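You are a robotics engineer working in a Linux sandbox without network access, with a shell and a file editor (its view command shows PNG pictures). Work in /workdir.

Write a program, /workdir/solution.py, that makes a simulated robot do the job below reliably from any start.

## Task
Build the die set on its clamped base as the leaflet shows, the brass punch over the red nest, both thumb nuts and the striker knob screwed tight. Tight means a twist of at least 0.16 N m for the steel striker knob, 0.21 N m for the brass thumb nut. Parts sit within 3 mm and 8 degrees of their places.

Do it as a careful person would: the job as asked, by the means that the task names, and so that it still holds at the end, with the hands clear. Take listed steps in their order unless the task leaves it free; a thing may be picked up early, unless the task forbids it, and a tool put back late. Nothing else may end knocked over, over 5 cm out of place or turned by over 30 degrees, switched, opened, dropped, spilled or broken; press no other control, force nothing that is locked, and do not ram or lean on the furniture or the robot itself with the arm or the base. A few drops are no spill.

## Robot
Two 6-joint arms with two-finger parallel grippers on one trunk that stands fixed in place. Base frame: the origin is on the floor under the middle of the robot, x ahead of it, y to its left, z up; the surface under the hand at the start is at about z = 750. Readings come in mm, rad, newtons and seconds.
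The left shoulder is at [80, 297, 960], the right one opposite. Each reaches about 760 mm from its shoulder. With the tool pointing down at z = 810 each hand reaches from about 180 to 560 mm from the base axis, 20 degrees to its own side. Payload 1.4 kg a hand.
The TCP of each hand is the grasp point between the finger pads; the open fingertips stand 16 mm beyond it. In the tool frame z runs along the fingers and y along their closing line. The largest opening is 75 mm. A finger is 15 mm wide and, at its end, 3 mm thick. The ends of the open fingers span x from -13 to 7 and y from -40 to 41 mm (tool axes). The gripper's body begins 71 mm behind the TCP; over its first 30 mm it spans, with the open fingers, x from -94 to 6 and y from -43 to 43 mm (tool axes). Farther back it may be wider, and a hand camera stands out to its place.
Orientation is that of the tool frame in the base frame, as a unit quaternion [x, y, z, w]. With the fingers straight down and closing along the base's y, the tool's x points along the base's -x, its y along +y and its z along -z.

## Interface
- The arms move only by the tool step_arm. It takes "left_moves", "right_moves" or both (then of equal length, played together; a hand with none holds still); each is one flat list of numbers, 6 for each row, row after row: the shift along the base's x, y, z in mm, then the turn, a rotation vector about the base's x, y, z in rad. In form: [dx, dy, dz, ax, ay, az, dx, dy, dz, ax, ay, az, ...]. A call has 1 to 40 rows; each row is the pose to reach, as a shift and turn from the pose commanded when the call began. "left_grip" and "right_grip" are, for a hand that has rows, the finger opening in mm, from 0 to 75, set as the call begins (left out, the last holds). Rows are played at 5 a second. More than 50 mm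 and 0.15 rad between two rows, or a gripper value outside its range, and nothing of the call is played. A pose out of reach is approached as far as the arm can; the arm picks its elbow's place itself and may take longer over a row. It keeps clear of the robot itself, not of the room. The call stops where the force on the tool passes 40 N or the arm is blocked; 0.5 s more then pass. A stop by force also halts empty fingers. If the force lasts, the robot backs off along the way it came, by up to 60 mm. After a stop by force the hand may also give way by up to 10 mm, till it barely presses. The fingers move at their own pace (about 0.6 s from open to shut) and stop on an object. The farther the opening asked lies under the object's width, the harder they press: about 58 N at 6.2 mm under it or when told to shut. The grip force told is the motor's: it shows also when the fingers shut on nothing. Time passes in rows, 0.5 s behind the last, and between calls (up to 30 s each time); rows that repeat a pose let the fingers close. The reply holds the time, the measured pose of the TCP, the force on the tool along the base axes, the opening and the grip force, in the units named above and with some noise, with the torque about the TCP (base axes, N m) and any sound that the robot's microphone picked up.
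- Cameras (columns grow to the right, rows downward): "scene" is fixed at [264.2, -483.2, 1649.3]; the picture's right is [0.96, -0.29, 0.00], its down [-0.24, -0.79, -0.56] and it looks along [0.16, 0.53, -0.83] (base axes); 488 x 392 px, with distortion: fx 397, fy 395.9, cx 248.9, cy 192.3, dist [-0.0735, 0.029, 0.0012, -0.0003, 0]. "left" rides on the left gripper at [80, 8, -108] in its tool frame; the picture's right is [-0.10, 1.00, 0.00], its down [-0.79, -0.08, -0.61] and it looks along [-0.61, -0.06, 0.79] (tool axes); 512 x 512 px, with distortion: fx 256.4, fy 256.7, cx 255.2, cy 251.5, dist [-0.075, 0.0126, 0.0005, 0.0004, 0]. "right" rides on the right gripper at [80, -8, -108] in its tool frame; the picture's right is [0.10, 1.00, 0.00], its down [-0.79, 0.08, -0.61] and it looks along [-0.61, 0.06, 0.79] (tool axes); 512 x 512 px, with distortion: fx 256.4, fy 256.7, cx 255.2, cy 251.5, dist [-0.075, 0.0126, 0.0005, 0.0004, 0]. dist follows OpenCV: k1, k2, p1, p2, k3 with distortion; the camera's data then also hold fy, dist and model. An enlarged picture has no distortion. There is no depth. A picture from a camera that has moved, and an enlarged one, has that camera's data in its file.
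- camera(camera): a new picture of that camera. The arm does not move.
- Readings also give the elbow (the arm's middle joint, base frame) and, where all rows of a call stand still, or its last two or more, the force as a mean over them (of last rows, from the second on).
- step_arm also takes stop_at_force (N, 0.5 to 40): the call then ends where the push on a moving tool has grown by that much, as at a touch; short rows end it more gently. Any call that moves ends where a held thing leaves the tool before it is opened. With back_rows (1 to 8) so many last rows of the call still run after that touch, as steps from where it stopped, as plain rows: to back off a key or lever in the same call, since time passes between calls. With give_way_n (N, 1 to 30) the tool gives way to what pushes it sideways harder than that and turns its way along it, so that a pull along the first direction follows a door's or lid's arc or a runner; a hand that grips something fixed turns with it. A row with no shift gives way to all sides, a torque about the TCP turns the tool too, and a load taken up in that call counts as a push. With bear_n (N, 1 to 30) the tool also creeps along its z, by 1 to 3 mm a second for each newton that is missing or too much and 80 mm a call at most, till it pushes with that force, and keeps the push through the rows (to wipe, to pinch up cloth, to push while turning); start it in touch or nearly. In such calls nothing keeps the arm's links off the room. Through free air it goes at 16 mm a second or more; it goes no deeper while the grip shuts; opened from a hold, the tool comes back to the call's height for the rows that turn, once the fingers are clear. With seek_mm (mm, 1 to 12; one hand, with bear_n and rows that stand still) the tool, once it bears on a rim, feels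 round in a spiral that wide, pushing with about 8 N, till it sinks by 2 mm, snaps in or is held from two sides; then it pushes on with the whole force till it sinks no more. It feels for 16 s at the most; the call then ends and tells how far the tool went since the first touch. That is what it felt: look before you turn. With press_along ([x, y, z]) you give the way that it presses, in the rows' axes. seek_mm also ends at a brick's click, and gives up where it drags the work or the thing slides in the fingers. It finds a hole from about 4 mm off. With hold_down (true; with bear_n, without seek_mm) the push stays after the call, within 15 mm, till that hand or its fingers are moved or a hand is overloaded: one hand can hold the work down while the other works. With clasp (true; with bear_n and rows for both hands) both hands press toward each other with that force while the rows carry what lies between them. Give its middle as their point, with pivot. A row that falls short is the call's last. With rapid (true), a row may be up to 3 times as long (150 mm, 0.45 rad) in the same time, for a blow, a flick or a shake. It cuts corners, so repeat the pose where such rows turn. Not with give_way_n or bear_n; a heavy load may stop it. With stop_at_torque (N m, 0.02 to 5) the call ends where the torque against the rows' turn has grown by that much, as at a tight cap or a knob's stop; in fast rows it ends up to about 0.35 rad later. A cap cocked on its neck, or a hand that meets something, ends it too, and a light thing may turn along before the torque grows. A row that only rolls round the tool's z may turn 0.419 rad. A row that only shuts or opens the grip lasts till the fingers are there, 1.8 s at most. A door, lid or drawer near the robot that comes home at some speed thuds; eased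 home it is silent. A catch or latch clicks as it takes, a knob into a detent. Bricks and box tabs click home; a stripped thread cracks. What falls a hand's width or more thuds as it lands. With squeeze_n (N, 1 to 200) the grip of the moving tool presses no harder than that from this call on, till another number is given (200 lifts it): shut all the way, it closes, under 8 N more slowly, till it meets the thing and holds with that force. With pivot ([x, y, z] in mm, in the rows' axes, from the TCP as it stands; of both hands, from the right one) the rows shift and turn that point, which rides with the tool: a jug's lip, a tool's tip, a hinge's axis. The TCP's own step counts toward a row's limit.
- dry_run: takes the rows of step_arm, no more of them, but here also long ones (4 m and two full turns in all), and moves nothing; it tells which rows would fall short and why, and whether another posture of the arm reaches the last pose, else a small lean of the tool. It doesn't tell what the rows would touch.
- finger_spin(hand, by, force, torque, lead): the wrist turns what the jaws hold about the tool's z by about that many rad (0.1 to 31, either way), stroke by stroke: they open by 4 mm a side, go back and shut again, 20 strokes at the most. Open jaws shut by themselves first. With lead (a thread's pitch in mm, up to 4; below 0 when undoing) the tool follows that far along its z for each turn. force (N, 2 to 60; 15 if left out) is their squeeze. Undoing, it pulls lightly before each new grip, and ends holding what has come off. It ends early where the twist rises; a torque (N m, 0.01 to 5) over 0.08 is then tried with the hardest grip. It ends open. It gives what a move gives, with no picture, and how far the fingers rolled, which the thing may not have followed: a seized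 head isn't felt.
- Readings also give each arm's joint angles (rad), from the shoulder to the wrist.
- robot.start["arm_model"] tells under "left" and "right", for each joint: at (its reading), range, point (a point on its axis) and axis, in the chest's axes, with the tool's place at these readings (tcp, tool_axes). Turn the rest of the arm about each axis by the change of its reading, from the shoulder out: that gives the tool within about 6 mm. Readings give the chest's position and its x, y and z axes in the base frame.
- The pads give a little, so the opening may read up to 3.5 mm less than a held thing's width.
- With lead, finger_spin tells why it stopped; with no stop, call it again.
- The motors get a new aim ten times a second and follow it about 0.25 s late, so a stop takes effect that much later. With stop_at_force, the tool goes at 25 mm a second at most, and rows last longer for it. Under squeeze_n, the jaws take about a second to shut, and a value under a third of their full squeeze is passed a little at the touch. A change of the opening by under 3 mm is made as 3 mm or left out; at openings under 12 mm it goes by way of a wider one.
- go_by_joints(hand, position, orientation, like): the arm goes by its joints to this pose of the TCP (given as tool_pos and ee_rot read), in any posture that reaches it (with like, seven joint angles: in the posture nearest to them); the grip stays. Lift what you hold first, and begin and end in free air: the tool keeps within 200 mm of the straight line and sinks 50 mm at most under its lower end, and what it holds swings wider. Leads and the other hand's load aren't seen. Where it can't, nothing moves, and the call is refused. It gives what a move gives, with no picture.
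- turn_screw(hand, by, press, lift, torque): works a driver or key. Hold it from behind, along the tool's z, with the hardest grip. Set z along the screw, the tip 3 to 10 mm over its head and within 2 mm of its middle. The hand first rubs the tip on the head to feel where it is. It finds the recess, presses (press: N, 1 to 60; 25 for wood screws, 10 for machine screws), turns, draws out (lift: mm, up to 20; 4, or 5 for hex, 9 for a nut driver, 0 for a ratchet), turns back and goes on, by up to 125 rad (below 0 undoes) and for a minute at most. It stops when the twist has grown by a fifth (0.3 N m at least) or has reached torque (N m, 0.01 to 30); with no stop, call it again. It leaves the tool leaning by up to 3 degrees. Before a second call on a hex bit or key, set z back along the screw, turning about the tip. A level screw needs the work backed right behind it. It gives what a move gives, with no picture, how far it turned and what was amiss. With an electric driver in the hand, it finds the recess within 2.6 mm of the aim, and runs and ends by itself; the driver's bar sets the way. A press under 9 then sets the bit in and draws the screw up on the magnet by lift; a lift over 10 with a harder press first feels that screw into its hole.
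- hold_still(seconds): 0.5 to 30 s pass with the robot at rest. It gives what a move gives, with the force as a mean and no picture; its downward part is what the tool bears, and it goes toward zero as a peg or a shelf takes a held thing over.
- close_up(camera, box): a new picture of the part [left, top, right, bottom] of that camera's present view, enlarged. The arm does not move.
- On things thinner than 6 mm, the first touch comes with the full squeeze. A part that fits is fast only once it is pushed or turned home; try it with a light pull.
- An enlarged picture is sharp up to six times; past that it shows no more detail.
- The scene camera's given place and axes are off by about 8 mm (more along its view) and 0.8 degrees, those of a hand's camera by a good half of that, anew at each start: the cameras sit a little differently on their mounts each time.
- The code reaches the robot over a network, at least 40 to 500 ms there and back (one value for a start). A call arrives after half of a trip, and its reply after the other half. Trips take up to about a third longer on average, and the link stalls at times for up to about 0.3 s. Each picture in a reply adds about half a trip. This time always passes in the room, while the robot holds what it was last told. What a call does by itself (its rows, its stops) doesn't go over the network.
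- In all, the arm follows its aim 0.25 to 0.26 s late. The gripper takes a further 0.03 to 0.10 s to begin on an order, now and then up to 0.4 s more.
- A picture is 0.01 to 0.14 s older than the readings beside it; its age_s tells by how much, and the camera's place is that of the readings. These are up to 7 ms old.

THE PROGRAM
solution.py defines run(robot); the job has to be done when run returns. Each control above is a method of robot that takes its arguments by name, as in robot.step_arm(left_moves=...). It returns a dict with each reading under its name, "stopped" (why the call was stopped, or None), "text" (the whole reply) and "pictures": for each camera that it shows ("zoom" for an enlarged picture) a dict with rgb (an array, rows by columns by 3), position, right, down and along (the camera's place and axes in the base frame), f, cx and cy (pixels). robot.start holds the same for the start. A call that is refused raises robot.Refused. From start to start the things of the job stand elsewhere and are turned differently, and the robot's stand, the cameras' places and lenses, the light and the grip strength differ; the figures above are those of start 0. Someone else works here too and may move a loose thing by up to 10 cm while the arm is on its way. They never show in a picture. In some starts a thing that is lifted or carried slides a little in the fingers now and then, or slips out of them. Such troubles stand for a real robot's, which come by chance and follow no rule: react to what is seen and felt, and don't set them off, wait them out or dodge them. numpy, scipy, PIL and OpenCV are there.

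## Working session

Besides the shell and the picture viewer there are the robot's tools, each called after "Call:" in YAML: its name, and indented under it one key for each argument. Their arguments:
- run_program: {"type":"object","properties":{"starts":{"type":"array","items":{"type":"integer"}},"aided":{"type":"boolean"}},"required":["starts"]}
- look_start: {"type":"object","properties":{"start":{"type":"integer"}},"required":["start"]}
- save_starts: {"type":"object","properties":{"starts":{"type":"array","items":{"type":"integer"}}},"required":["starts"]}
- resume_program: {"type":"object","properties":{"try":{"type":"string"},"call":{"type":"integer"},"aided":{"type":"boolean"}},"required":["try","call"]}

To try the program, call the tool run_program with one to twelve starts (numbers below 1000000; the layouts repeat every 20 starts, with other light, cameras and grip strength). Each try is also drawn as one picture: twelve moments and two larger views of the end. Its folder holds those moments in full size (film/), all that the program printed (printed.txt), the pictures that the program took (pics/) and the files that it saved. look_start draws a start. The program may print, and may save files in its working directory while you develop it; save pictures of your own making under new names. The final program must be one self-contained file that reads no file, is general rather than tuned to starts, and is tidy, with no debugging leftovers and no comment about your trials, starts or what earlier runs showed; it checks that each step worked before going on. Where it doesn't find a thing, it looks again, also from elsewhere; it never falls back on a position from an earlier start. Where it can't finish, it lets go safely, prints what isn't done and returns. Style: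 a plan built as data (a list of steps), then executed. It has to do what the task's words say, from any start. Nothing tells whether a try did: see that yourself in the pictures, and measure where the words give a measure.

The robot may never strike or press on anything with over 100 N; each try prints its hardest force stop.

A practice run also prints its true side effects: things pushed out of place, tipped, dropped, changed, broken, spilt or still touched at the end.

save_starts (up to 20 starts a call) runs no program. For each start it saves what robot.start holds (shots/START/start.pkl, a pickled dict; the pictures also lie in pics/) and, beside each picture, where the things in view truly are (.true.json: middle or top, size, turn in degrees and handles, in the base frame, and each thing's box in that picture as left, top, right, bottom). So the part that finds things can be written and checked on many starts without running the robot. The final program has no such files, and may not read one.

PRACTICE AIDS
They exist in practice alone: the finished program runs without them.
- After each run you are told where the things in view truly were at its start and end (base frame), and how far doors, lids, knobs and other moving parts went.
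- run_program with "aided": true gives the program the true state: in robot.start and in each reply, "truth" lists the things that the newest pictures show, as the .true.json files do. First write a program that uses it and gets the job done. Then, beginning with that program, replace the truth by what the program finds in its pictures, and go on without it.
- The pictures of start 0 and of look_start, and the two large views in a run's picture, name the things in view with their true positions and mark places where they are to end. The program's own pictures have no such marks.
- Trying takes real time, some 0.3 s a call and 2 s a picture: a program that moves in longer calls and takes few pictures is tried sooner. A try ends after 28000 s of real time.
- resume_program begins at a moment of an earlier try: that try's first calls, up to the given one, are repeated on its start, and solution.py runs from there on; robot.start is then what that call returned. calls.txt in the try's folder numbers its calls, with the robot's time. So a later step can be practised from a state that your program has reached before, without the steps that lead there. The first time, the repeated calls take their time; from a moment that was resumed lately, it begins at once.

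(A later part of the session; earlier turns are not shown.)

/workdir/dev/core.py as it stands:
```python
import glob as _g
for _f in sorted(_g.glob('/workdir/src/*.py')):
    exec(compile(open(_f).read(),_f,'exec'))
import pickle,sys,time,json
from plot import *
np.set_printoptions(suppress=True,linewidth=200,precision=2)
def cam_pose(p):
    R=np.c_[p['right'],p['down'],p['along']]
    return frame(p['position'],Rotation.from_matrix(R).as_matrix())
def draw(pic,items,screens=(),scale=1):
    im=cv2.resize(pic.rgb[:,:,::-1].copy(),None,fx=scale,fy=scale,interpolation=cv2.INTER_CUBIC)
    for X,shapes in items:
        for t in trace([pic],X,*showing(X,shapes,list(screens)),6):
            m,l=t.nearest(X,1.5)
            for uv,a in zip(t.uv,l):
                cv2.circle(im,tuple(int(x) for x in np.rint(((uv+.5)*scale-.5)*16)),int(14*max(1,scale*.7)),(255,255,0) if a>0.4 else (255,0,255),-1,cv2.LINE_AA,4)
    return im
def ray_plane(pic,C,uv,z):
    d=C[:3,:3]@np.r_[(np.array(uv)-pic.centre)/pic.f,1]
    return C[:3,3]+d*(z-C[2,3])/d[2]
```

```bash
cd /workdir && cat src/a_geometry.py src/b_vision.py
```

```text
"""Builds the die set on its clamped base.

The hand cameras find each thing by fitting its edges. A Kalman filter keeps the things' poses
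together with the arms' joint offsets. The job is the list PLAN at the end of the file.
"""
import functools
import itertools
from collections import namedtuple

import cv2
import numpy as np
from scipy.spatial import ConvexHull
from scipy.spatial.transform import Rotation

# ---------------------------------------------------------------- frames

UP = np.array([0.0, 0.0, 1.0])
norm = np.linalg.norm


def unit(v):
    return np.asarray(v, float) / max(norm(v), 1e-9)


def turn(vector):
    return Rotation.from_rotvec(np.asarray(vector, float)).as_matrix()


def turn_of(R):
    return Rotation.from_matrix(R).as_rotvec()


def frame(p=(0, 0, 0), R=None):
    T = np.eye(4)
    T[:3, 3] = p
    if R is not None:
        T[:3, :3] = R
    return T


def flat(x, y, z, yaw=0.0):
    """An upright frame; yaw in degrees."""
    return frame((x, y, z), turn(UP * np.radians(yaw)))


def inv(T):
    return frame(-T[:3, :3].T @ T[:3, 3], T[:3, :3].T)


def apply(T, P):
    return np.asarray(P, float) @ T[:3, :3].T + T[:3, 3]


def about(point, vector):
    """The motion that turns by a rotation vector about a point."""
    R = turn(vector)
    return frame(point - R @ point, R)


def shifted(T, d):
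    return frame(T[:3, 3] + d, T[:3, :3])


def between(A, B, s):
    w = turn_of(B[:3, :3] @ A[:3, :3].T)
    return frame(A[:3, 3] + s * (B[:3, 3] - A[:3, 3]), turn(s * w) @ A[:3, :3])


def gap(A, B):
    """Distance in mm and angle in degrees between two frames."""
    return norm(A[:3, 3] - B[:3, 3]), np.degrees(norm(turn_of(A[:3, :3] @ B[:3, :3].T)))


def yaw_of(T):
    return np.degrees(np.arctan2(T[1, 0], T[0, 0]))


def lean_of(T):
    return np.degrees(np.arccos(np.clip(T[2, 2], -1, 1)))


def wrap(degrees, period=360.0):
    return (degrees + period / 2) % period - period / 2


def swing(a, b):
    """The least rotation vector that takes direction a to direction b."""
    c = np.cross(a, b)
    return unit(c) * np.arctan2(norm(c), np.dot(a, b))


def tool_axes(heading, tilt, bank=0.0):
    """Tool pointing down, its camera looking toward `heading`, the fingers tilted that way."""
    return Rotation.from_euler("ZXY", [heading, bank, -tilt], degrees=True).as_matrix() @ np.diag([-1.0, 1, -1])


def carry(T):
    """The matrix that takes twists from a frame to its parent."""
    R = T[:3, :3]
    return np.block([[R, np.cross(T[:3, 3], R.T).T], [np.zeros((3, 3)), R]])


def screws(twists):
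    """The motions that twists (rows: shift, then turn) lead to."""
    v, w = np.atleast_2d(twists)[:, :3], np.atleast_2d(twists)[:, 3:]
    angle = np.maximum(norm(w, axis=1, keepdims=True), 1e-4)
    across = np.cross(w, v)
    T = np.tile(np.eye(4), (len(v), 1, 1))
    T[:, :3, :3] = turn(w)
    T[:, :3, 3] = v + across * (1 - np.cos(angle)) / angle ** 2 + np.cross(w, across) * (angle - np.sin(angle)) / angle ** 3
    return T


def moved(X, twist):
    return screws(twist)[0] @ X


def twist_of(T):
    w = turn_of(T[:3, :3])
    return np.r_[np.linalg.solve(screws(np.c_[np.eye(3), [w, w, w]])[:, :3, 3].T, T[:3, 3]), w]


def modes(T, shift, angle):
    """Doubt about a frame: twists (columns) for shifts in mm and turns in degrees along its axes."""
    return carry(T) * np.r_[np.broadcast_to(shift, 3), np.radians(np.broadcast_to(angle, 3))]


# ---------------------------------------------------------------- shapes


class Solid:
    """A convex body given by its corners."""

    def __init__(self, corners):
        self.corners = np.asarray(corners, float)
        planes = ConvexHull(self.corners).equations
        self.planes = planes[np.unique(planes.round(4), axis=0, return_index=True)[1]]
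        self.half = np.ptp(self.corners, axis=0) / 2
        self.middle = self.corners.min(0) + self.half
        self.radius = norm(self.corners - self.middle, axis=1).max()

    def distance(self, P):
        return (P @ self.planes[:, :3].T + self.planes[:, 3]).max(1)

    def skin(self, step):
        """Points all over the surface, about `step` apart."""
        spans = [np.linspace(a, b, int((b - a) / step) + 2) for a, b in zip(self.corners.min(0), self.corners.max(0))]
        grid = np.stack(np.meshgrid(*spans), -1).reshape(-1, 3)
        heights = grid @ self.planes[:, :3].T + self.planes[:, 3]
        height = heights.max(1)
        return (grid - height[:, None] * self.planes[heights.argmax(1), :3])[np.abs(height) < step / 2]

    def hides(self, eye, P, margin):
        """Which points lie behind the body, grown by `margin`, as seen from `eye`."""
        start = self.planes[:, :3] @ eye + self.planes[:, 3] - margin
        rate = (P - eye) @ self.planes[:, :3].T
        t = -start / np.where(np.abs(rate) < 1e-9, 1e-9, rate)
        enter = np.where(rate < 0, t, 0).max(1)
        leave = np.where(rate < 0, 1, t).min(1)
        return np.maximum(enter, 0) < np.minimum(leave, 1)


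def box_corners(xs, ys, zs):
    return list(itertools.product(xs, ys, zs))


def circle(n):
    a = (np.arange(n) + 0.5) * 2 * np.pi / n
    return np.c_[np.cos(a), np.sin(a), np.zeros(n)]


class Shape:
    """Something with edges to find in a picture, and solids that hide others or stand in the way."""
    solids = ()

    def edges(self, eye):
        """Points on the edges, the edges' directions there, and which of them show from `eye`."""
        return np.zeros((0, 3)), np.zeros((0, 3)), np.zeros(0, bool)


class Obstacle(Shape):
    def __init__(self, corners):
        self.solids = [Solid(corners)]


class Ring(Shape):
    """A level circle, the rim of a hole or of a painted dot, on a face that looks up (1) or down (-1)."""

    def __init__(self, x, y, z, r, facing=1):
        out = circle(int(np.clip(2.5 * r, 16, 32)))
        self.points, self.along, self.z, self.facing = out * r + (x, y, z), np.cross(UP, out), z, facing

    def edges(self, eye):
        return self.points, self.along, np.full(len(self.points), self.facing * (eye[2] - self.z) > 0)


class Block(Shape):
    """A box; its lowest edges, which lie in shadow when it stands on something, count only if `foot`."""

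    def __init__(self, xs, ys, zs, step=5.0, foot=True):
        self.solids = [Solid(box_corners(xs, ys, zs))]
        span, eye3, rows = np.array([xs, ys, zs], float), np.eye(3), []
        for a, i, j in itertools.product(range(3), (0, 1), (0, 1)):
            b, c = (a + 1) % 3, (a + 2) % 3
            if not foot and ((b == 2 and i == 0) or (c == 2 and j == 0)):
                continue
            n = max(2, round((span[a, 1] - span[a, 0]) / step))
            for s in (np.arange(n) + 1) / (n + 1):
                p = eye3[a] * (span[a, 0] + s * np.ptp(span[a])) + eye3[b] * span[b, i] + eye3[c] * span[c, j]
                rows.append([p, eye3[a], eye3[b] * (2 * i - 1), eye3[c] * (2 * j - 1)])
        self.points, self.along, self.face_a, self.face_b = np.array(rows).transpose(1, 0, 2)

    def edges(self, eye):
        view = eye - self.points
        view /= norm(view, axis=1)[:, None]
        a, b = (view * self.face_a).sum(1), (view * self.face_b).sum(1)
        grazing = (np.minimum(a, b) > 0) & (np.minimum(a, b) < 0.12)
        return self.points, self.along, (np.maximum(a, b) > 0.05) & ~grazing


class Lathe(Shape):
    """An upright turned part. `profile` is (radius, z) from the bottom up; its outline counts as
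    edges, and so do the circles at the profile points listed in `creases`."""

    def __init__(self, profile, creases=(), x=0.0, y=0.0, step=2.0):
        self.profile, self.creases, self.step = np.array(profile, float), creases, step
        self.origin = np.array([x, y, 0.0])
        d = np.diff(self.profile, axis=0)
        self.normals = np.vstack([(0, -1), np.c_[d[:, 1], -d[:, 0]] / norm(d, axis=1)[:, None], (0, 1)])
        runs = np.split(self.profile, 1 + np.flatnonzero(np.abs(d[:, 1]) < 1e-6))
        self.solids = [Solid(np.vstack([circle(16) * r + UP * z for r, z in run]) + self.origin) for run in runs]

    def edges(self, eye):
        eye = eye - self.origin
        points, along, shows = [], [], []
        for i, (r, z) in enumerate(self.profile):
            out = circle(int(np.clip(2 * np.pi * r / self.step, 16, 40)))
            P = out * r + UP * z
            below, above = (((eye - P) * (out * n[0] + UP * n[1])).sum(1) > 0 for n in self.normals[i:i + 2])
            points.append(P)
            along.append(np.cross(UP, out))
            shows.append((below != above) | (below & above & (i in self.creases)))
        for (r0, z0), (r1, z1), (nr, nz) in zip(self.profile, self.profile[1:], self.normals[1:]):
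            n = int((z1 - z0) / self.step + 0.25)
            if n == 0:
                continue
            cosine = (r0 - nz * (eye[2] - z0) / nr) / max(np.hypot(*eye[:2]), 1e-6)
            for side in (-1, 1):
                a = np.arctan2(eye[1], eye[0]) + side * np.arccos(np.clip(cosine, -1, 1))
                out = np.array([np.cos(a), np.sin(a), 0])
                A, B = out * r0 + UP * z0, out * r1 + UP * z1
                points.append(A + np.outer((np.arange(n) + 0.5) / n, B - A))
                along.append(np.tile(unit(B - A), (n, 1)))
                shows.append(np.full(n, abs(cosine) < 1))
        return np.vstack(points) + self.origin, np.vstack(along), np.concatenate(shows)


class Lines(Shape):
    """Straight edges that always show."""

    def __init__(self, segments, step=2.0):
        points, along = [], []
        for A, B in np.array(segments, float):
            n = max(2, round(norm(B - A) / step))
            points.append(A + np.outer((np.arange(n) + 0.5) / n, B - A))
            along.append(np.tile(unit(B - A), (n, 1)))
        self.points, self.along = np.vstack(points), np.vstack(along)

    def edges(self, eye):
        return self.points, self.along, np.ones(len(self.points), bool)


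class Placed(Shape):
    """Shapes that sit at a pose on something else."""

    def __init__(self, pose, shapes):
        self.pose, self.shapes = pose, shapes

    def edges(self, eye):
        points, along, shows = edges_of(self.shapes, apply(inv(self.pose), eye))
        return apply(self.pose, points), along @ self.pose[:3, :3].T, shows


def edges_of(shapes, eye):
    return [np.concatenate(x) for x in zip(*(s.edges(eye) for s in shapes))]


def hidden(P, screens):
    """Which points (camera frame) lie behind screens, each a (pose, shapes, margin)."""
    out = np.zeros(len(P), bool)
    for X, shapes, margin in screens:
        out |= hidden(P, [(X @ s.pose, s.shapes, margin) for s in shapes if isinstance(s, Placed)])
        back = inv(X)
        eye, Q = back[:3, 3], apply(back, P)
        rays = (Q - eye) / norm(Q - eye, axis=1)[:, None]
        for solid in (s for shape in shapes for s in shape.solids):
            near = ~out & (norm(np.cross(rays, solid.middle - eye), axis=1) < solid.radius + 3)
            if near.any():
                out[near] = solid.hides(eye, Q[near], margin)
    return out
# ---------------------------------------------------------------- fitting shapes to pictures

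DIRECTIONS = 12
COLOURS = {"table": [(-0.22, 0.08), (-0.4, 0.14)], "green": [(-0.7, 0.2)], "grey": [(0.0, 0.0)], "wood": [(0.2, 0.3)],
           "gold": [(0.22, 0.8), (0.65, 0.85)], "paint": [(0.4, -0.05), (1.0, -0.05), (-0.18, -0.3)]}


class Picture:
    """An enlarged picture: a pinhole camera without distortion."""

    def __init__(self, data, white=1.0):
        self.rgb, self.f, self.white = data["rgb"], float(data["f"]), white
        self.centre = np.array([data["cx"], data["cy"]], float)
        self.size = np.array(self.rgb.shape[1::-1])
        self.smooth = cv2.GaussianBlur(np.sqrt(self.rgb.astype(np.float32) + 4) * 22, (0, 0), 0.8)

    def project(self, P):
        return P[..., :2] / np.maximum(P[..., 2:], 1) * self.f + self.centre

    def shows(self, P, border=4):
        uv = self.project(P)
        return (P[..., 2] > 20) & (uv > border).all(-1) & (uv < self.size - 1 - border).all(-1)

    def sample(self, uv, image=None):
        uv = np.asarray(uv, np.float32)
        grid = uv.reshape(len(uv), -1, 2)
        image = self.smooth if image is None else image
        out = cv2.remap(image, grid, None, cv2.INTER_LINEAR, borderMode=cv2.BORDER_REPLICATE)
        return out.reshape(uv.shape[:-1] + image.shape[2:])

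    def chroma(self):
        """For each pixel, the logarithms of red over green and of green over blue."""
        levels = np.log(cv2.GaussianBlur(np.float32(self.rgb / self.white), (0, 0), 0.7) + 12)
        return levels[..., :2] - levels[..., 1:]

    def colours(self):
        """For each named colour, which pixels have it."""
        names, samples = zip(*[(name, sample) for name in COLOURS for sample in COLOURS[name]])
        nearest = np.array([((self.chroma - np.float32(sample)) ** 2).sum(2) for sample in samples]).argmin(0)
        return {name: np.float32(np.array(names) == name)[nearest] for name in COLOURS}

    def edge_profiles(self, uv, normal, reach):
        """How strongly, and how clearly from 0 to 1, an edge runs across each normal, pixel by pixel."""
        steps = np.arange(-reach - 1, reach + 2)[None, None, :, None]
        sides = np.array([-2.0, 0.0, 2.0])[None, :, None, None]
        tangent = normal[:, ::-1] * (1, -1)
        colour = self.sample(uv[:, None, None] + steps * normal[:, None, None] + sides * tangent[:, None, None])
        across = norm((colour[:, :, 2:] - colour[:, :, :-2]).mean(1), axis=-1) / 2
        lengthwise = norm(colour[:, 2, 1:-1] - colour[:, 0, 1:-1], axis=-1) / 4
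        clear = np.maximum(across - 0.7 * lengthwise, 0)
        return across, clear ** 2 / (clear ** 2 + 3.0 ** 2)

    def edge_distances(self):
        """At half size and for each direction, the distance to the nearest edge that runs that way."""
        small = cv2.resize(self.smooth, tuple((self.size // 2).tolist()), interpolation=cv2.INTER_AREA)
        dx, dy = cv2.Sobel(small, cv2.CV_32F, 1, 0), cv2.Sobel(small, cv2.CV_32F, 0, 1)
        doubled = cv2.GaussianBlur(np.dstack([(dx * dx - dy * dy).sum(2), (2 * dx * dy).sum(2)]), (0, 0), 0.7)
        runs = np.arctan2(doubled[..., 1], doubled[..., 0]) / 2 + np.pi / 2
        edges = cv2.Canny(dx.astype(np.int16), dy.astype(np.int16), 16, 36, L2gradient=True) > 0
        masks = [edges & (np.abs(wrap(np.degrees(runs) - k * 180 / DIRECTIONS, 180)) < 17) for k in range(DIRECTIONS)]
        return np.array([cv2.distanceTransform(np.uint8(~mask), cv2.DIST_L2, 3) for mask in masks]) * 2

    def edge_votes(self, Q, along, width):
        """For trial sets of edge points (camera frame), how much nearer than by chance the picture's edges are."""
        near = 1 / (1 + (np.minimum(self.edge_distances, 500) / width) ** 2)
        size = 2 * int(2 * width + 10) + 1
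        table = np.pad(near - np.array([cv2.blur(layer, (size, size)) for layer in near]), ((0, 0), (1, 1), (1, 1)))
        flat_on = Q[..., :2] / np.maximum(Q[..., 2:], 1)
        runs = along[..., :2] - flat_on * along[..., 2:]
        layer = np.rint(np.arctan2(runs[..., 1], runs[..., 0]) * DIRECTIONS / np.pi).astype(np.int32) % DIRECTIONS
        uv = np.clip((flat_on * self.f + self.centre + 0.5) / 2 + 1, 0, self.size // 2 + 1).astype(np.int32)
        return table[layer, uv[..., 1], uv[..., 0]].sum(-1)


Fit = namedtuple("Fit", "pose doubt share count")


class Traces:
    """The edges that a picture shows near those of a body at pose X (camera frame)."""

    def __init__(self, picture, X, P, along, reach):
        self.picture, self.P = picture, P
        Q = apply(X, P)
        self.uv = picture.project(Q)
        tangent = picture.project(Q + 0.1 * along @ X[:3, :3].T) - self.uv
        self.normal = tangent[:, ::-1] * (1, -1) / np.maximum(norm(tangent, axis=1), 1e-9)[:, None]
        strength, clear = picture.edge_profiles(self.uv, self.normal, reach)
        a, b, c = strength[:, :-2], strength[:, 1:-1], strength[:, 2:]
        self.peaks = np.where((b >= a) & (b > c), clear[:, 1:-1], 0)
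        self.peaks *= np.sqrt(b / np.maximum(cv2.dilate(b, np.ones((1, 9), np.uint8)), 1e-6))
        self.offsets = np.arange(1 - reach, reach) + 0.5 * (c - a) / np.maximum(2 * b - a - c, 1e-6)
        self.noise = np.hypot(0.5, 0.12 * picture.f / Q[:, 2])

    def rates(self, X):
        """Pixels along each normal for a twist of the body."""
        Q = apply(X, self.P)
        pull = np.c_[self.normal, -(self.normal * Q[:, :2]).sum(1) / Q[:, 2]] * (self.picture.f / Q[:, 2:])
        return np.c_[pull, np.cross(Q, pull)]

    def nearest(self, X, slack):
        """For each point the miss to the likeliest edge, and how likely that is."""
        miss = self.offsets - ((self.picture.project(apply(X, self.P)) - self.uv) * self.normal).sum(1)[:, None]
        likely = self.peaks * np.exp(-0.5 * np.minimum((miss / (slack * self.noise[:, None])) ** 2, 50))
        best = likely.argmax(1)[:, None]
        return np.take_along_axis(miss, best, 1)[:, 0], np.take_along_axis(likely, best, 1)[:, 0]


def showing(X, shapes, screens):
    """The edge points of a body at pose X, and their directions, that nothing hides."""
    eye = inv(X)[:3, 3]
    P, along, shows = edges_of(shapes, eye)
    shows &= np.abs((along * (P - eye)).sum(1)) < 0.97 * norm(P - eye, axis=1)
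    shows[shows] = ~hidden(apply(X, P[shows]), [(X, shapes, -0.25), *screens])
    return P[shows], along[shows]


def trace(pictures, X, P, along, reach):
    """Trace each edge point in the most enlarged picture that holds it."""
    out, left = [], np.ones(len(P), bool)
    for picture in sorted(pictures, key=lambda p: -p.f):
        use = left & picture.shows(apply(X, P))
        if use.sum() >= 4:
            out.append(Traces(picture, X, P[use], along[use], reach))
            left &= ~use
    return out


def polish(traces, X0, doubt, u, slacks):
    """Robust least squares for the pose moved(X0, doubt @ u), with u held near 0."""
    for slack in slacks:
        X = moved(X0, doubt @ u)
        H, g, score = np.eye(len(u)), -u, -0.5 * u @ u
        for t in traces:
            miss, likely = t.nearest(X, slack)
            J = t.rates(X) @ doubt
            w = likely / (2 * t.noise) ** 2
            H, g, score = H + J.T @ (J * w[:, None]), g + J.T @ (w * miss), score + likely.sum()
        u = u + np.linalg.solve(H, g)
    return score, u, H


def search(picture, X, P, along, doubt, rng):
    """Likely poses within the doubt, unlike each other: random trials that gather round the best ones."""
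    few = rng.permutation(len(P))[:110]
    Q, along, worth = apply(X, P[few]), along[few] @ X[:3, :3].T, len(P) / len(few)
    pixels = (picture.project(np.array([apply(M, Q) for M in screws(0.1 * doubt.T)])) - picture.project(Q)).reshape(6, -1) * 10
    values, ways = np.linalg.eigh(pixels @ pixels.T / len(Q))
    extents = np.sqrt(np.maximum(values, 1e-9))

    def cells(width):
        return np.prod(np.hypot(1, 2.2 * extents / width))

    width = next(w for w in 3 * 1.2 ** np.arange(30) if cells(w) < 1500)
    trials = 1.25 * rng.standard_normal((int(np.clip(6 * cells(width), 300, 9000)), 6))
    while True:
        M = screws(trials @ doubt.T).astype(np.float32)
        turns = M[:, :3, :3].transpose(0, 2, 1)
        votes = picture.edge_votes(np.float32(Q) @ turns + M[:, None, :3, 3], np.float32(along) @ turns, width)
        ranked, best = trials[np.argsort(0.25 * (trials ** 2).sum(1) - worth * votes)[:400]], []
        while len(ranked) and len(best) < (24 if width > 3.1 else 4):
            best.append(ranked[0])
            ranked = ranked[norm((ranked - ranked[0]) @ ways * extents, axis=1) > 1.2 * width]
        if width <= 3.1:
            return best
        steps = rng.standard_normal((60 * len(best), 6)) * np.minimum(0.45 * width / extents, 0.6) @ ways.T
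        trials, width = np.vstack([best, np.repeat(best, 60, 0) + steps]), max(3.0, 0.65 * width)


def fit(pictures, X, shapes, doubt, screens=()):
    """The pose in the camera's frame, near X, at which the shapes' edges lie on the pictures' edges.
    Also the doubt left, and the share and number of the edge points that were found."""
    values, vectors = np.linalg.eigh(doubt @ doubt.T)
    doubt = vectors * np.sqrt(np.maximum(values, 0))
    P, along = showing(X, shapes, screens)
    if len(P) < 8:
        return Fit(X, doubt, 0.0, 0)
    widest = max(pictures, key=lambda p: p.shows(apply(X, P)).sum() + p.f * 1e-4)
    starts = [np.zeros(6), *search(widest, X, P, along, doubt, np.random.default_rng(0))]
    tries = [polish(trace(pictures, moved(X, doubt @ u), P, along, 12), X, doubt, u, (4, 3, 2, 2, 1.5, 1.5)) for u in starts]
    _, u, _ = max(tries, key=lambda r: r[0])
    traces = trace(pictures, moved(X, doubt @ u), *showing(moved(X, doubt @ u), shapes, screens), 8)
    _, u, H = polish(traces, X, doubt, u, (3, 2, 2, 1.5, 1.5, 1.5))
    X = moved(X, doubt @ u)
    found = np.concatenate([t.nearest(X, 1.5)[1] for t in traces] + [[0]])
    return Fit(X, doubt @ np.linalg.cholesky(np.linalg.inv(H)), found.mean(), found.sum())


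def colour_matches(picture, camera, patches, middle, reach, floor, yaws=range(0, 360, 10), cell=4.0):
    """Upright poses near `middle` at which patches, each (colour, points, weight), show their colours: best first."""
    pad = int(max(norm(points[:, :2], axis=1).max() for _, points, _ in patches) / cell) + 2
    n = 2 * int(reach / cell) + 1
    steps = (np.arange(n + 2 * pad) - n // 2 - pad) * cell
    grid = np.stack(np.meshgrid(middle[0] + steps, middle[1] + steps, [floor], indexing="ij"), -1)[:, :, 0]

    @functools.lru_cache(maxsize=None)
    def plan(colour, z):
        P = apply(inv(camera), grid + UP * z)
        return cv2.blur(picture.sample(picture.project(P), picture.colours[colour]) * picture.shows(P), (2, 2))

    scores = np.zeros((len(yaws), n, n), np.float32)
    for score, yaw in zip(scores, yaws):
        for colour, points, weight in patches:
            total = np.zeros_like(score)
            for x, y, z in np.rint(apply(flat(0, 0, 0, yaw), points) / (cell, cell, 8) + (pad, pad, 0)).astype(int):
                total += plan(colour, 8 * z)[x:x + n, y:y + n]
            score += total * (weight / len(points))
    scores /= sum(max(weight, 0) for _, _, weight in patches)
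    for _ in range(3):
        k, i, j = np.unravel_index(scores.argmax(), scores.shape)
        yield scores[k, i, j], flat(*grid[i + pad, j + pad], yaws[k])
        scores[np.abs(wrap(np.array(yaws) - yaws[k])) < 35, max(0, i - 6):i + 7, max(0, j - 6):j + 7] = 0
```

```bash
cd /workdir && cat dev/dbg.py; cat dev/e10.py; cat solution.py; cat dev/build.py; ls dev runs; cat dev/show.py
```

```text
"""development hooks: log every fit and move, keep the pictures, keep the state after each step"""
import core,pickle,os,cv2,numpy as np,sys,traceback
from core import *
LOGF=None; TRIED=[]; STRAY=[]; FITS=[]; NOW=[0]; TRUTH={}; REP=[]; JOB=[None]; BASECALL=[0]; PICS=[True]; SEEN={}
def log(*a):
    global LOGF
    if LOGF is None: LOGF=open('log.txt','w')
    print('%4d %6.1f'%(BASECALL[0]+len(REP),NOW[0]),*[np.round(x,1).tolist() if isinstance(x,np.ndarray) else round(x,2) if isinstance(x,float) else x for x in a],file=LOGF,flush=True)
def true(name):
    key={'knob':'knob','silver plate':'silver','green plate':'green back'}.get(name,name.replace('first ','').replace('second ',''))
    return [(t['centre'],t['yaw'],t['tilt']) for t in TRUTH.get('now',[]) if key in t['name']]
class Spy:
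    def __init__(s,r): s._r=r; s.start=r.start; s.Refused=r.Refused; s._note(r.start)
    def _note(s,rep):
        NOW[0]=rep.get('t',NOW[0])
        if rep.get('truth'):
            TRUTH['now']=rep['truth']; held=[a.held.name.split()[-1] for a in JOB[0].arms if a.held] if JOB[0] else []
            for t in rep['truth']:
                L=SEEN.setdefault(t['name'],[]); c=np.array(t['centre'])
                if any(h in t['name'] for h in held) or any(k in t['name'] for k in ('weight','collar')): continue
                if not any(norm(c-x)<3.5 for x in L):
                    if len(L)>=(2 if any(k in t['name'] for k in ('nut','bush','spring')) else 1): log('   TRUTH',t['name'],t['centre'],t['yaw'],t['tilt'])
                    L.append(c)
    def __getattr__(s,n):
        f=getattr(s._r,n)
        def g(**k):
            rep=f(**k)
            REP.append((n,k,{a:b for a,b in rep.items() if a!='pictures'})); s._note(rep)
            extra=[l for l in rep['text'].split('\n') if l and not l.startswith(('t:','left','right','chest','stop'))]
            if n!='close_up' and (rep.get('stopped') or extra): log('   !!',n,(rep.get('stopped') or '')[:70],extra)
            return rep
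        return g
_fit=core.fit
def fit_spy(pictures,X,shapes,doubt,screens=()):
    f=_fit(pictures,X,shapes,doubt,screens)
    if sys._getframe(1).f_code.co_name=='refit': TRIED.append(f); return f
    L=sys._getframe(1).f_locals; th=L.get('thing') or L.get('part'); name=th.name if th else 'fingers'
    d=inv(X)@f.pose; k=len(FITS); arm=L.get('arm'); by=sys._getframe(1).f_code.co_name
    log('   fit#%d'%k,arm.side[0],'held' if by=='see_held' else '',name,'share',float(f.share),'n',int(f.count),'moved',d[:3,3],np.degrees(turn_of(d[:3,:3])),'r',[p.key[0] for p in pictures])
    FITS.append(dict(name=name,X0=X,X=f.pose,doubt0=doubt,doubt=f.doubt,share=f.share,count=f.count,call=len(REP),side=arm.side,q=arm.q.copy(),offsets=arm.offsets.copy(),mount=arm.mount.copy(),width=arm.width,held=arm.held.name if arm.held else None,grip=arm.grip,pics=[p.key for p in pictures],by=by,
        poses={t.name:(t.pose,t.on and t.on.name) for t in JOB[0].scene.standing()},camera=arm.camera(),white=arm.white))
    return f
core.fit=fit_spy
_P=core.Picture.__init__; NP=[0]; LASTPIC=[None]
def pinit(s,data,white=1.0):
    _P(s,data,white); k=NP[0]; NP[0]+=1; s.key=LASTPIC[0]=(k,s.f,*s.centre)
    if PICS[0]: os.makedirs('raw',exist_ok=True); cv2.imwrite('raw/%03d.jpg'%k,data['rgb'][:,:,::-1],[cv2.IMWRITE_JPEG_QUALITY,97,cv2.IMWRITE_JPEG_SAMPLING_FACTOR,0x111111])
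core.Picture.__init__=pinit
def wrap_fn(owner,name,after):
    f=getattr(owner,name)
    def g(*a,**k):
        r=f(*a,**k); after(r,*a,**k); return r
    setattr(owner,name,g)
def attitude(R):
    x=-R[:3,0]+R[:3,2]; return 'head',int(np.degrees(np.arctan2(x[1],x[0]))),'tilt',int(np.degrees(np.arccos(-R[2,2]))),'bank',int(np.degrees(np.arcsin(R[2,1])))
wrap_fn(core.Way,'down',lambda r,w,up: log('  down',float(up),r,'miss',w.miss(),'F',w.arm.force))
wrap_fn(core.Way,'aim',lambda r,w,gate,n: log('  aim',gate,n,'aside',w.aside[:2],'trim',w.trim,'miss',w.miss()))
wrap_fn(core.Way,'catch',lambda r,w: log('  catch',r,'miss',w.miss(),'readings z',[R[2][w.arm.side+'_tool_pos'][2] for R in REP[-5:] if R[0]=='step_arm'],true(w.arm.held.name)))
wrap_fn(core.Way,'look',lambda r,w,up: log('  look miss',w.miss(),'lean',float(lean_of(inv(w.onto.pose)@w.arm.tool()@w.arm.grip)),'w',w.arm.width))
wrap_fn(core,'plan_grip',lambda r,job,part,*a: log(' grip',part.name,r[0].side,*attitude(part.pose@r[1]),'in part',int(np.degrees(np.arctan2(r[1][2,0]*-1,-r[1][2,2]))%360)))
wrap_fn(core,'pick',lambda r,job,arm,part,G: log(' picked',arm.width,'off',(arm.grip@G)[:3,3],np.degrees(turn_of((arm.grip@G)[:3,:3]))))
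wrap_fn(core,'approach',lambda w,*a: log(' approach',*attitude(w.arm.tool())))
wrap_fn(core,'measure',lambda r,job,arm,part,seat: log(' measured',part.name,r,true(part.name)))
wrap_fn(core,'swing_round',lambda r,arm,axis,pose,a,b,rate,*x,**k: 'stop_at_torque' in k and log('  stroke',arm.side[0],int(a),int(b),rate,r,*attitude(arm.tool()),'M',float(arm.moment[2]),'F',arm.force,'w',arm.width,'h',float(sys._getframe(2).f_locals['height']) if 'height' in sys._getframe(2).f_locals else '',true(sys._getframe(2).f_locals['part'].name) if 'part' in sys._getframe(2).f_locals else ''))
def state(arm):
    return dict(side=arm.side,q=arm.q.copy(),mount=arm.mount.copy(),width=arm.width,held=None,grip=None,camera=arm.camera(),white=arm.white,poses={t.name:(t.pose,t.on and t.on.name) for t in JOB[0].scene.standing()})
def made_out(r,S,arm,part,place):
    C=arm.camera(); L=sorted(TRIED[-5:],key=core.worth)[::-1]; TRIED.clear(); k=len(FITS); f=L[0]
    rival=[g for g in L if g.pose[:3,2]@f.pose[:3,2]<.9][:1]
    log('   out#%d'%k,arm.side[0],part.name,r is not None,'at',place.round(),'->',apply(C@f.pose,part.middle).round(),*['axis %s %.2f/%d'%((C@g.pose)[:3,2].round(2).tolist(),g.share,core.worth(g)) for g in [f]+rival],'r',LASTPIC[0][0])
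    FITS.append(dict(state(arm),name=part.name,X0=f.pose,X=f.pose,share=f.share,count=f.count,pics=[LASTPIC[0]],by='make_out',place=place,truth=true(part.name)))
wrap_fn(core.Scene,'make_out',made_out)
_strays=core.Scene.strays
def strays(S,arm,part,view):
    out=list(_strays(S,arm,part,view)); log('   strays#%d'%len(FITS),part.name,[p.round().tolist() for p in out],'r',view.key[0],true(part.name))
    FITS.append(dict(state(arm),name=part.name,pics=[view.key],by='strays',truth=true(part.name))); return out
core.Scene.strays=strays
wrap_fn(core,'plan_meeting',lambda r,job,giver,*a: log(' meeting: giver',giver.side,(r[0]@inv(giver.grip))[:3,2],'taker',(r[0]@r[1])[:3,2],*attitude(r[1])))
wrap_fn(core,'hand_over',lambda arm,*a: log(' handed',arm.width,*attitude(inv(arm.grip))))
wrap_fn(core,'set_down',lambda r,job,arm: log(' set down',arm.tool()[:3,3]))
DROP={}
_travel=core.Arm.travel
def travel(arm,q,pace=1.0,**k):
    """practice: let a part fall on its way"""
    if arm.held is not None and DROP.get(arm.held.name):
        s=DROP[arm.held.name].pop(0); _travel(arm,arm.q+s*(q-arm.q),pace); log('DROP',arm.held.name,arm.tool()[:3,3])
        arm.set_fingers(arm.width+8); arm.set_fingers(0); arm.width=min(arm.width,1); arm.follow(np.array([arm.q]*2))
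    return _travel(arm,q,pace,**k)
core.Arm.travel=travel
core.print=lambda *a: log('PRINT',*a)
KEEP=('offsets','band','way','command','unsure','mount','grip','q','width','force','moment','white','knows_mount','stopped')
def keep(job,i):
    S=job.scene
    st=dict(arms={a.side:dict({k:getattr(a,k) for k in KEEP},held=a.held.name if a.held else None,chain=a.chain.__dict__) for a in S.arms},
            poses={t.name:(t.pose,t.on and t.on.name,t.seat) for t in S.things.values()},spread=S.spread,calls=BASECALL[0]+len(REP),red=job.red_side)
    os.makedirs('st',exist_ok=True); pickle.dump(st,open('st/%02d.pkl'%i,'wb'))
def restore(job,fn):
    st=pickle.load(open(fn,'rb')); S=job.scene; T=S.things
    for a in S.arms:
        d=dict(st['arms'][a.side]); h=d.pop('held'); a.chain.__dict__.update(d.pop('chain')); a.__dict__.update(d); a.held=T.get(h)
    for n,(p,on,seat) in st['poses'].items(): T[n].pose=p; T[n].on=T.get(on); T[n].seat=seat
    S.last_view={a:(a.q,a.held.mass if a.held else 0) for a in S.arms}
    S.spread=st['spread']; BASECALL[0]=st['calls']; job.red_side=st['red']
def run(robot,resume=None,last=99,call=None,plan=None):
    """resume: (run folder, index of the step to begin with)"""
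    if resume: robot.start={**pickle.load(open('/workdir/shots/%d/start.pkl'%(int(resume[0].split('start')[1])%20),'rb')),**robot.start}
    robot=Spy(robot); _init,_carry,_plan=core.Job.__init__,core.carry_out,core.PLAN; plan=plan or _plan
    def init(job,r):
        _init(job,r); JOB[0]=job
        if resume: restore(job,'/workdir/runs/%s/st/%02d.pkl'%resume)
        if call:
            R=pickle.load(open('/workdir/runs/%s/rep.pkl'%resume[0],'rb')); first=int(open('/workdir/runs/%s/log.txt'%resume[0]).readline().split()[0])
            for n,k,rep in R[BASECALL[0]-first:call-first]:
                for a in job.arms:
                    if a.side+'_moves' in k:
                        row=np.array(k[a.side+'_moves'][-6:]); a.command=frame(a.command[:3,3]+row[:3],turn(row[3:])@a.command[:3,:3]); a.read(rep)
            BASECALL[0]=call
    def carry(job,step):
        i=([s.words for s in plan]+[step.words]).index(step.words); keep(job,i); log('STEP',i,step.words,'cpu',int(time.process_time())); return _carry(job,step)
    core.Job.__init__,core.carry_out,core.PLAN=init,carry,plan[resume[1] if resume else 0:last+1]
    try: core.run(robot)
    except Exception: log('CRASH',traceback.format_exc()); raise
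    finally:
        core.Job.__init__,core.carry_out,core.PLAN=_init,_carry,_plan
        pickle.dump(FITS,open('fits.pkl','wb')); pickle.dump(REP,open('rep.pkl','wb'))
import dbg,core,pickle,glob
from core import *
def which(robot):
    p=np.array(robot.start['left_tool_pos']+robot.start['right_tool_pos'])
    d={int(f.split('/')[-2]):norm(p-np.array((s:=pickle.load(open(f,'rb')))['left_tool_pos']+s['right_tool_pos'])) for f in glob.glob('/workdir/shots/*/start.pkl')}
    return min(d,key=d.get)
def run(robot):
    rng=np.random.default_rng(int(abs(sum(robot.start['left_tool_pos']))*10))
    for n in ('red nest','first spring','first bush','brass punch','black punch','first nut','knob'):
        dbg.DROP[n]=[rng.uniform(.05,.6)]
    dbg.run(robot)
import os, sys
os.environ['OMP_NUM_THREADS']=os.environ['OPENBLAS_NUM_THREADS']='1'
sys.path.insert(0,'/workdir/dev')
import e10
def run(robot): e10.run(robot)
import glob
parts=[open(f).read().strip('\n') for f in sorted(glob.glob('/workdir/src/*.py'))]
open('/workdir/solution.py','w').write('\n\n\n'.join(parts)+'\n')
dev:
__pycache__
build.py
bundle.py
calls.py
core.py
dbg.py
e1.py
e10.py
e2.py
e3.py
e4.py
e5.py
e6.py
e7.py
e8.py
e9.py
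ed.py
ex.py
kin.py
lg.sh
mock.py
mockall.sh
off.py
plot.py
safe1.py
show.py
sol_dev.py
stats.py
t1.py
t10.py
t11.py
t12.py
t13.py
t14.py
t15.py
t16.py
t17.py
t18.py
t19.py
t19b.py
t2.py
t20.py
t21.py
t22.py
t23.py
t24.py
t25.py
t26.py
t27.py
t28.py
t29.py
t3.py
t30.py
t31.py
t32.py
t33.py
t34.py
t4.py
t5.py
t6.py
t7.py
t8.py
t9.py

runs:
002_start2
003_start0
004_start0
005_start0
005_start13
005_start5
005_start8
006_start0
007_start0
008_start0
009_start0
010_start0
011_start0
012_start0
013_start0
014_start0
015_start0
016_start0
017_start21
017_start23
017_start26
017_start28
017_start29
017_start30
017_start31
017_start32
017_start35
017_start37
018_start40
018_start43
018_start52
018_start55
019_start55
020_start55
021_start55
022_start61
022_start62
022_start64
022_start65
022_start66
022_start67
022_start68
022_start69
022_start70
022_start71
022_start73
022_start74
023_start103
023_start119
024_start0
"""show.py run start size items: N = overlay of fit N (N_i: its picture i; N! = before the fit), rN = raw picture"""
from core import *
def load(run,start):
    d=f'/workdir/runs/{run}_start{start}'; return d,pickle.load(open(d+'/fits.pkl','rb'))
def pic_of(d,key,white=1.0): return Picture(dict(rgb=cv2.imread(f'{d}/raw/{key[0]:03d}.jpg')[:,:,::-1],f=key[1],cx=key[2],cy=key[3]),white)
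class A: pass
def rebuild(F):
    arm=A(); arm.side=F['side']; arm.q=F['q']; arm.mount=F['mount']; arm.width=F['width']; arm.grip=F['grip']; arm.camera=lambda: F['camera']
    S=Scene([arm],make_things())
    for t in S.things.values(): t.on=None
    for n,(p,on) in F['poses'].items(): S[n].pose=p; S[n].on=S.things.get(on)
    arm.held=S.things.get(F['held'])
    if F['name']=='fingers': return finger_outline(arm.width),[]
    th=S[F['name']]
    return (th.shapes if F['by']=='see_held' else S.laden(th)),S.screens(arm,th)
if __name__=='__main__':
    d,FS=load(sys.argv[1],sys.argv[2]); size=int(sys.argv[3]); ims=[]
    for k in sys.argv[4:]:
        if k[0]=='r': ims.append(cv2.imread(f'{d}/raw/{int(k[1:]):03d}.jpg')); continue
        before=k.endswith('!'); k=k.rstrip('!').split('_'); F=FS[int(k[0])]; shapes,screens=rebuild(F)
        for key in (F['pics'] if len(k)==1 else [F['pics'][int(k[1])]]): ims.append(draw(pic_of(d,key),[(F['X0'] if before else F['X'],shapes)],screens))
    montage([i[::-1,::-1].copy() for i in ims],'/workdir/tmp/m.png',min(len(ims),1600//size),size)
```

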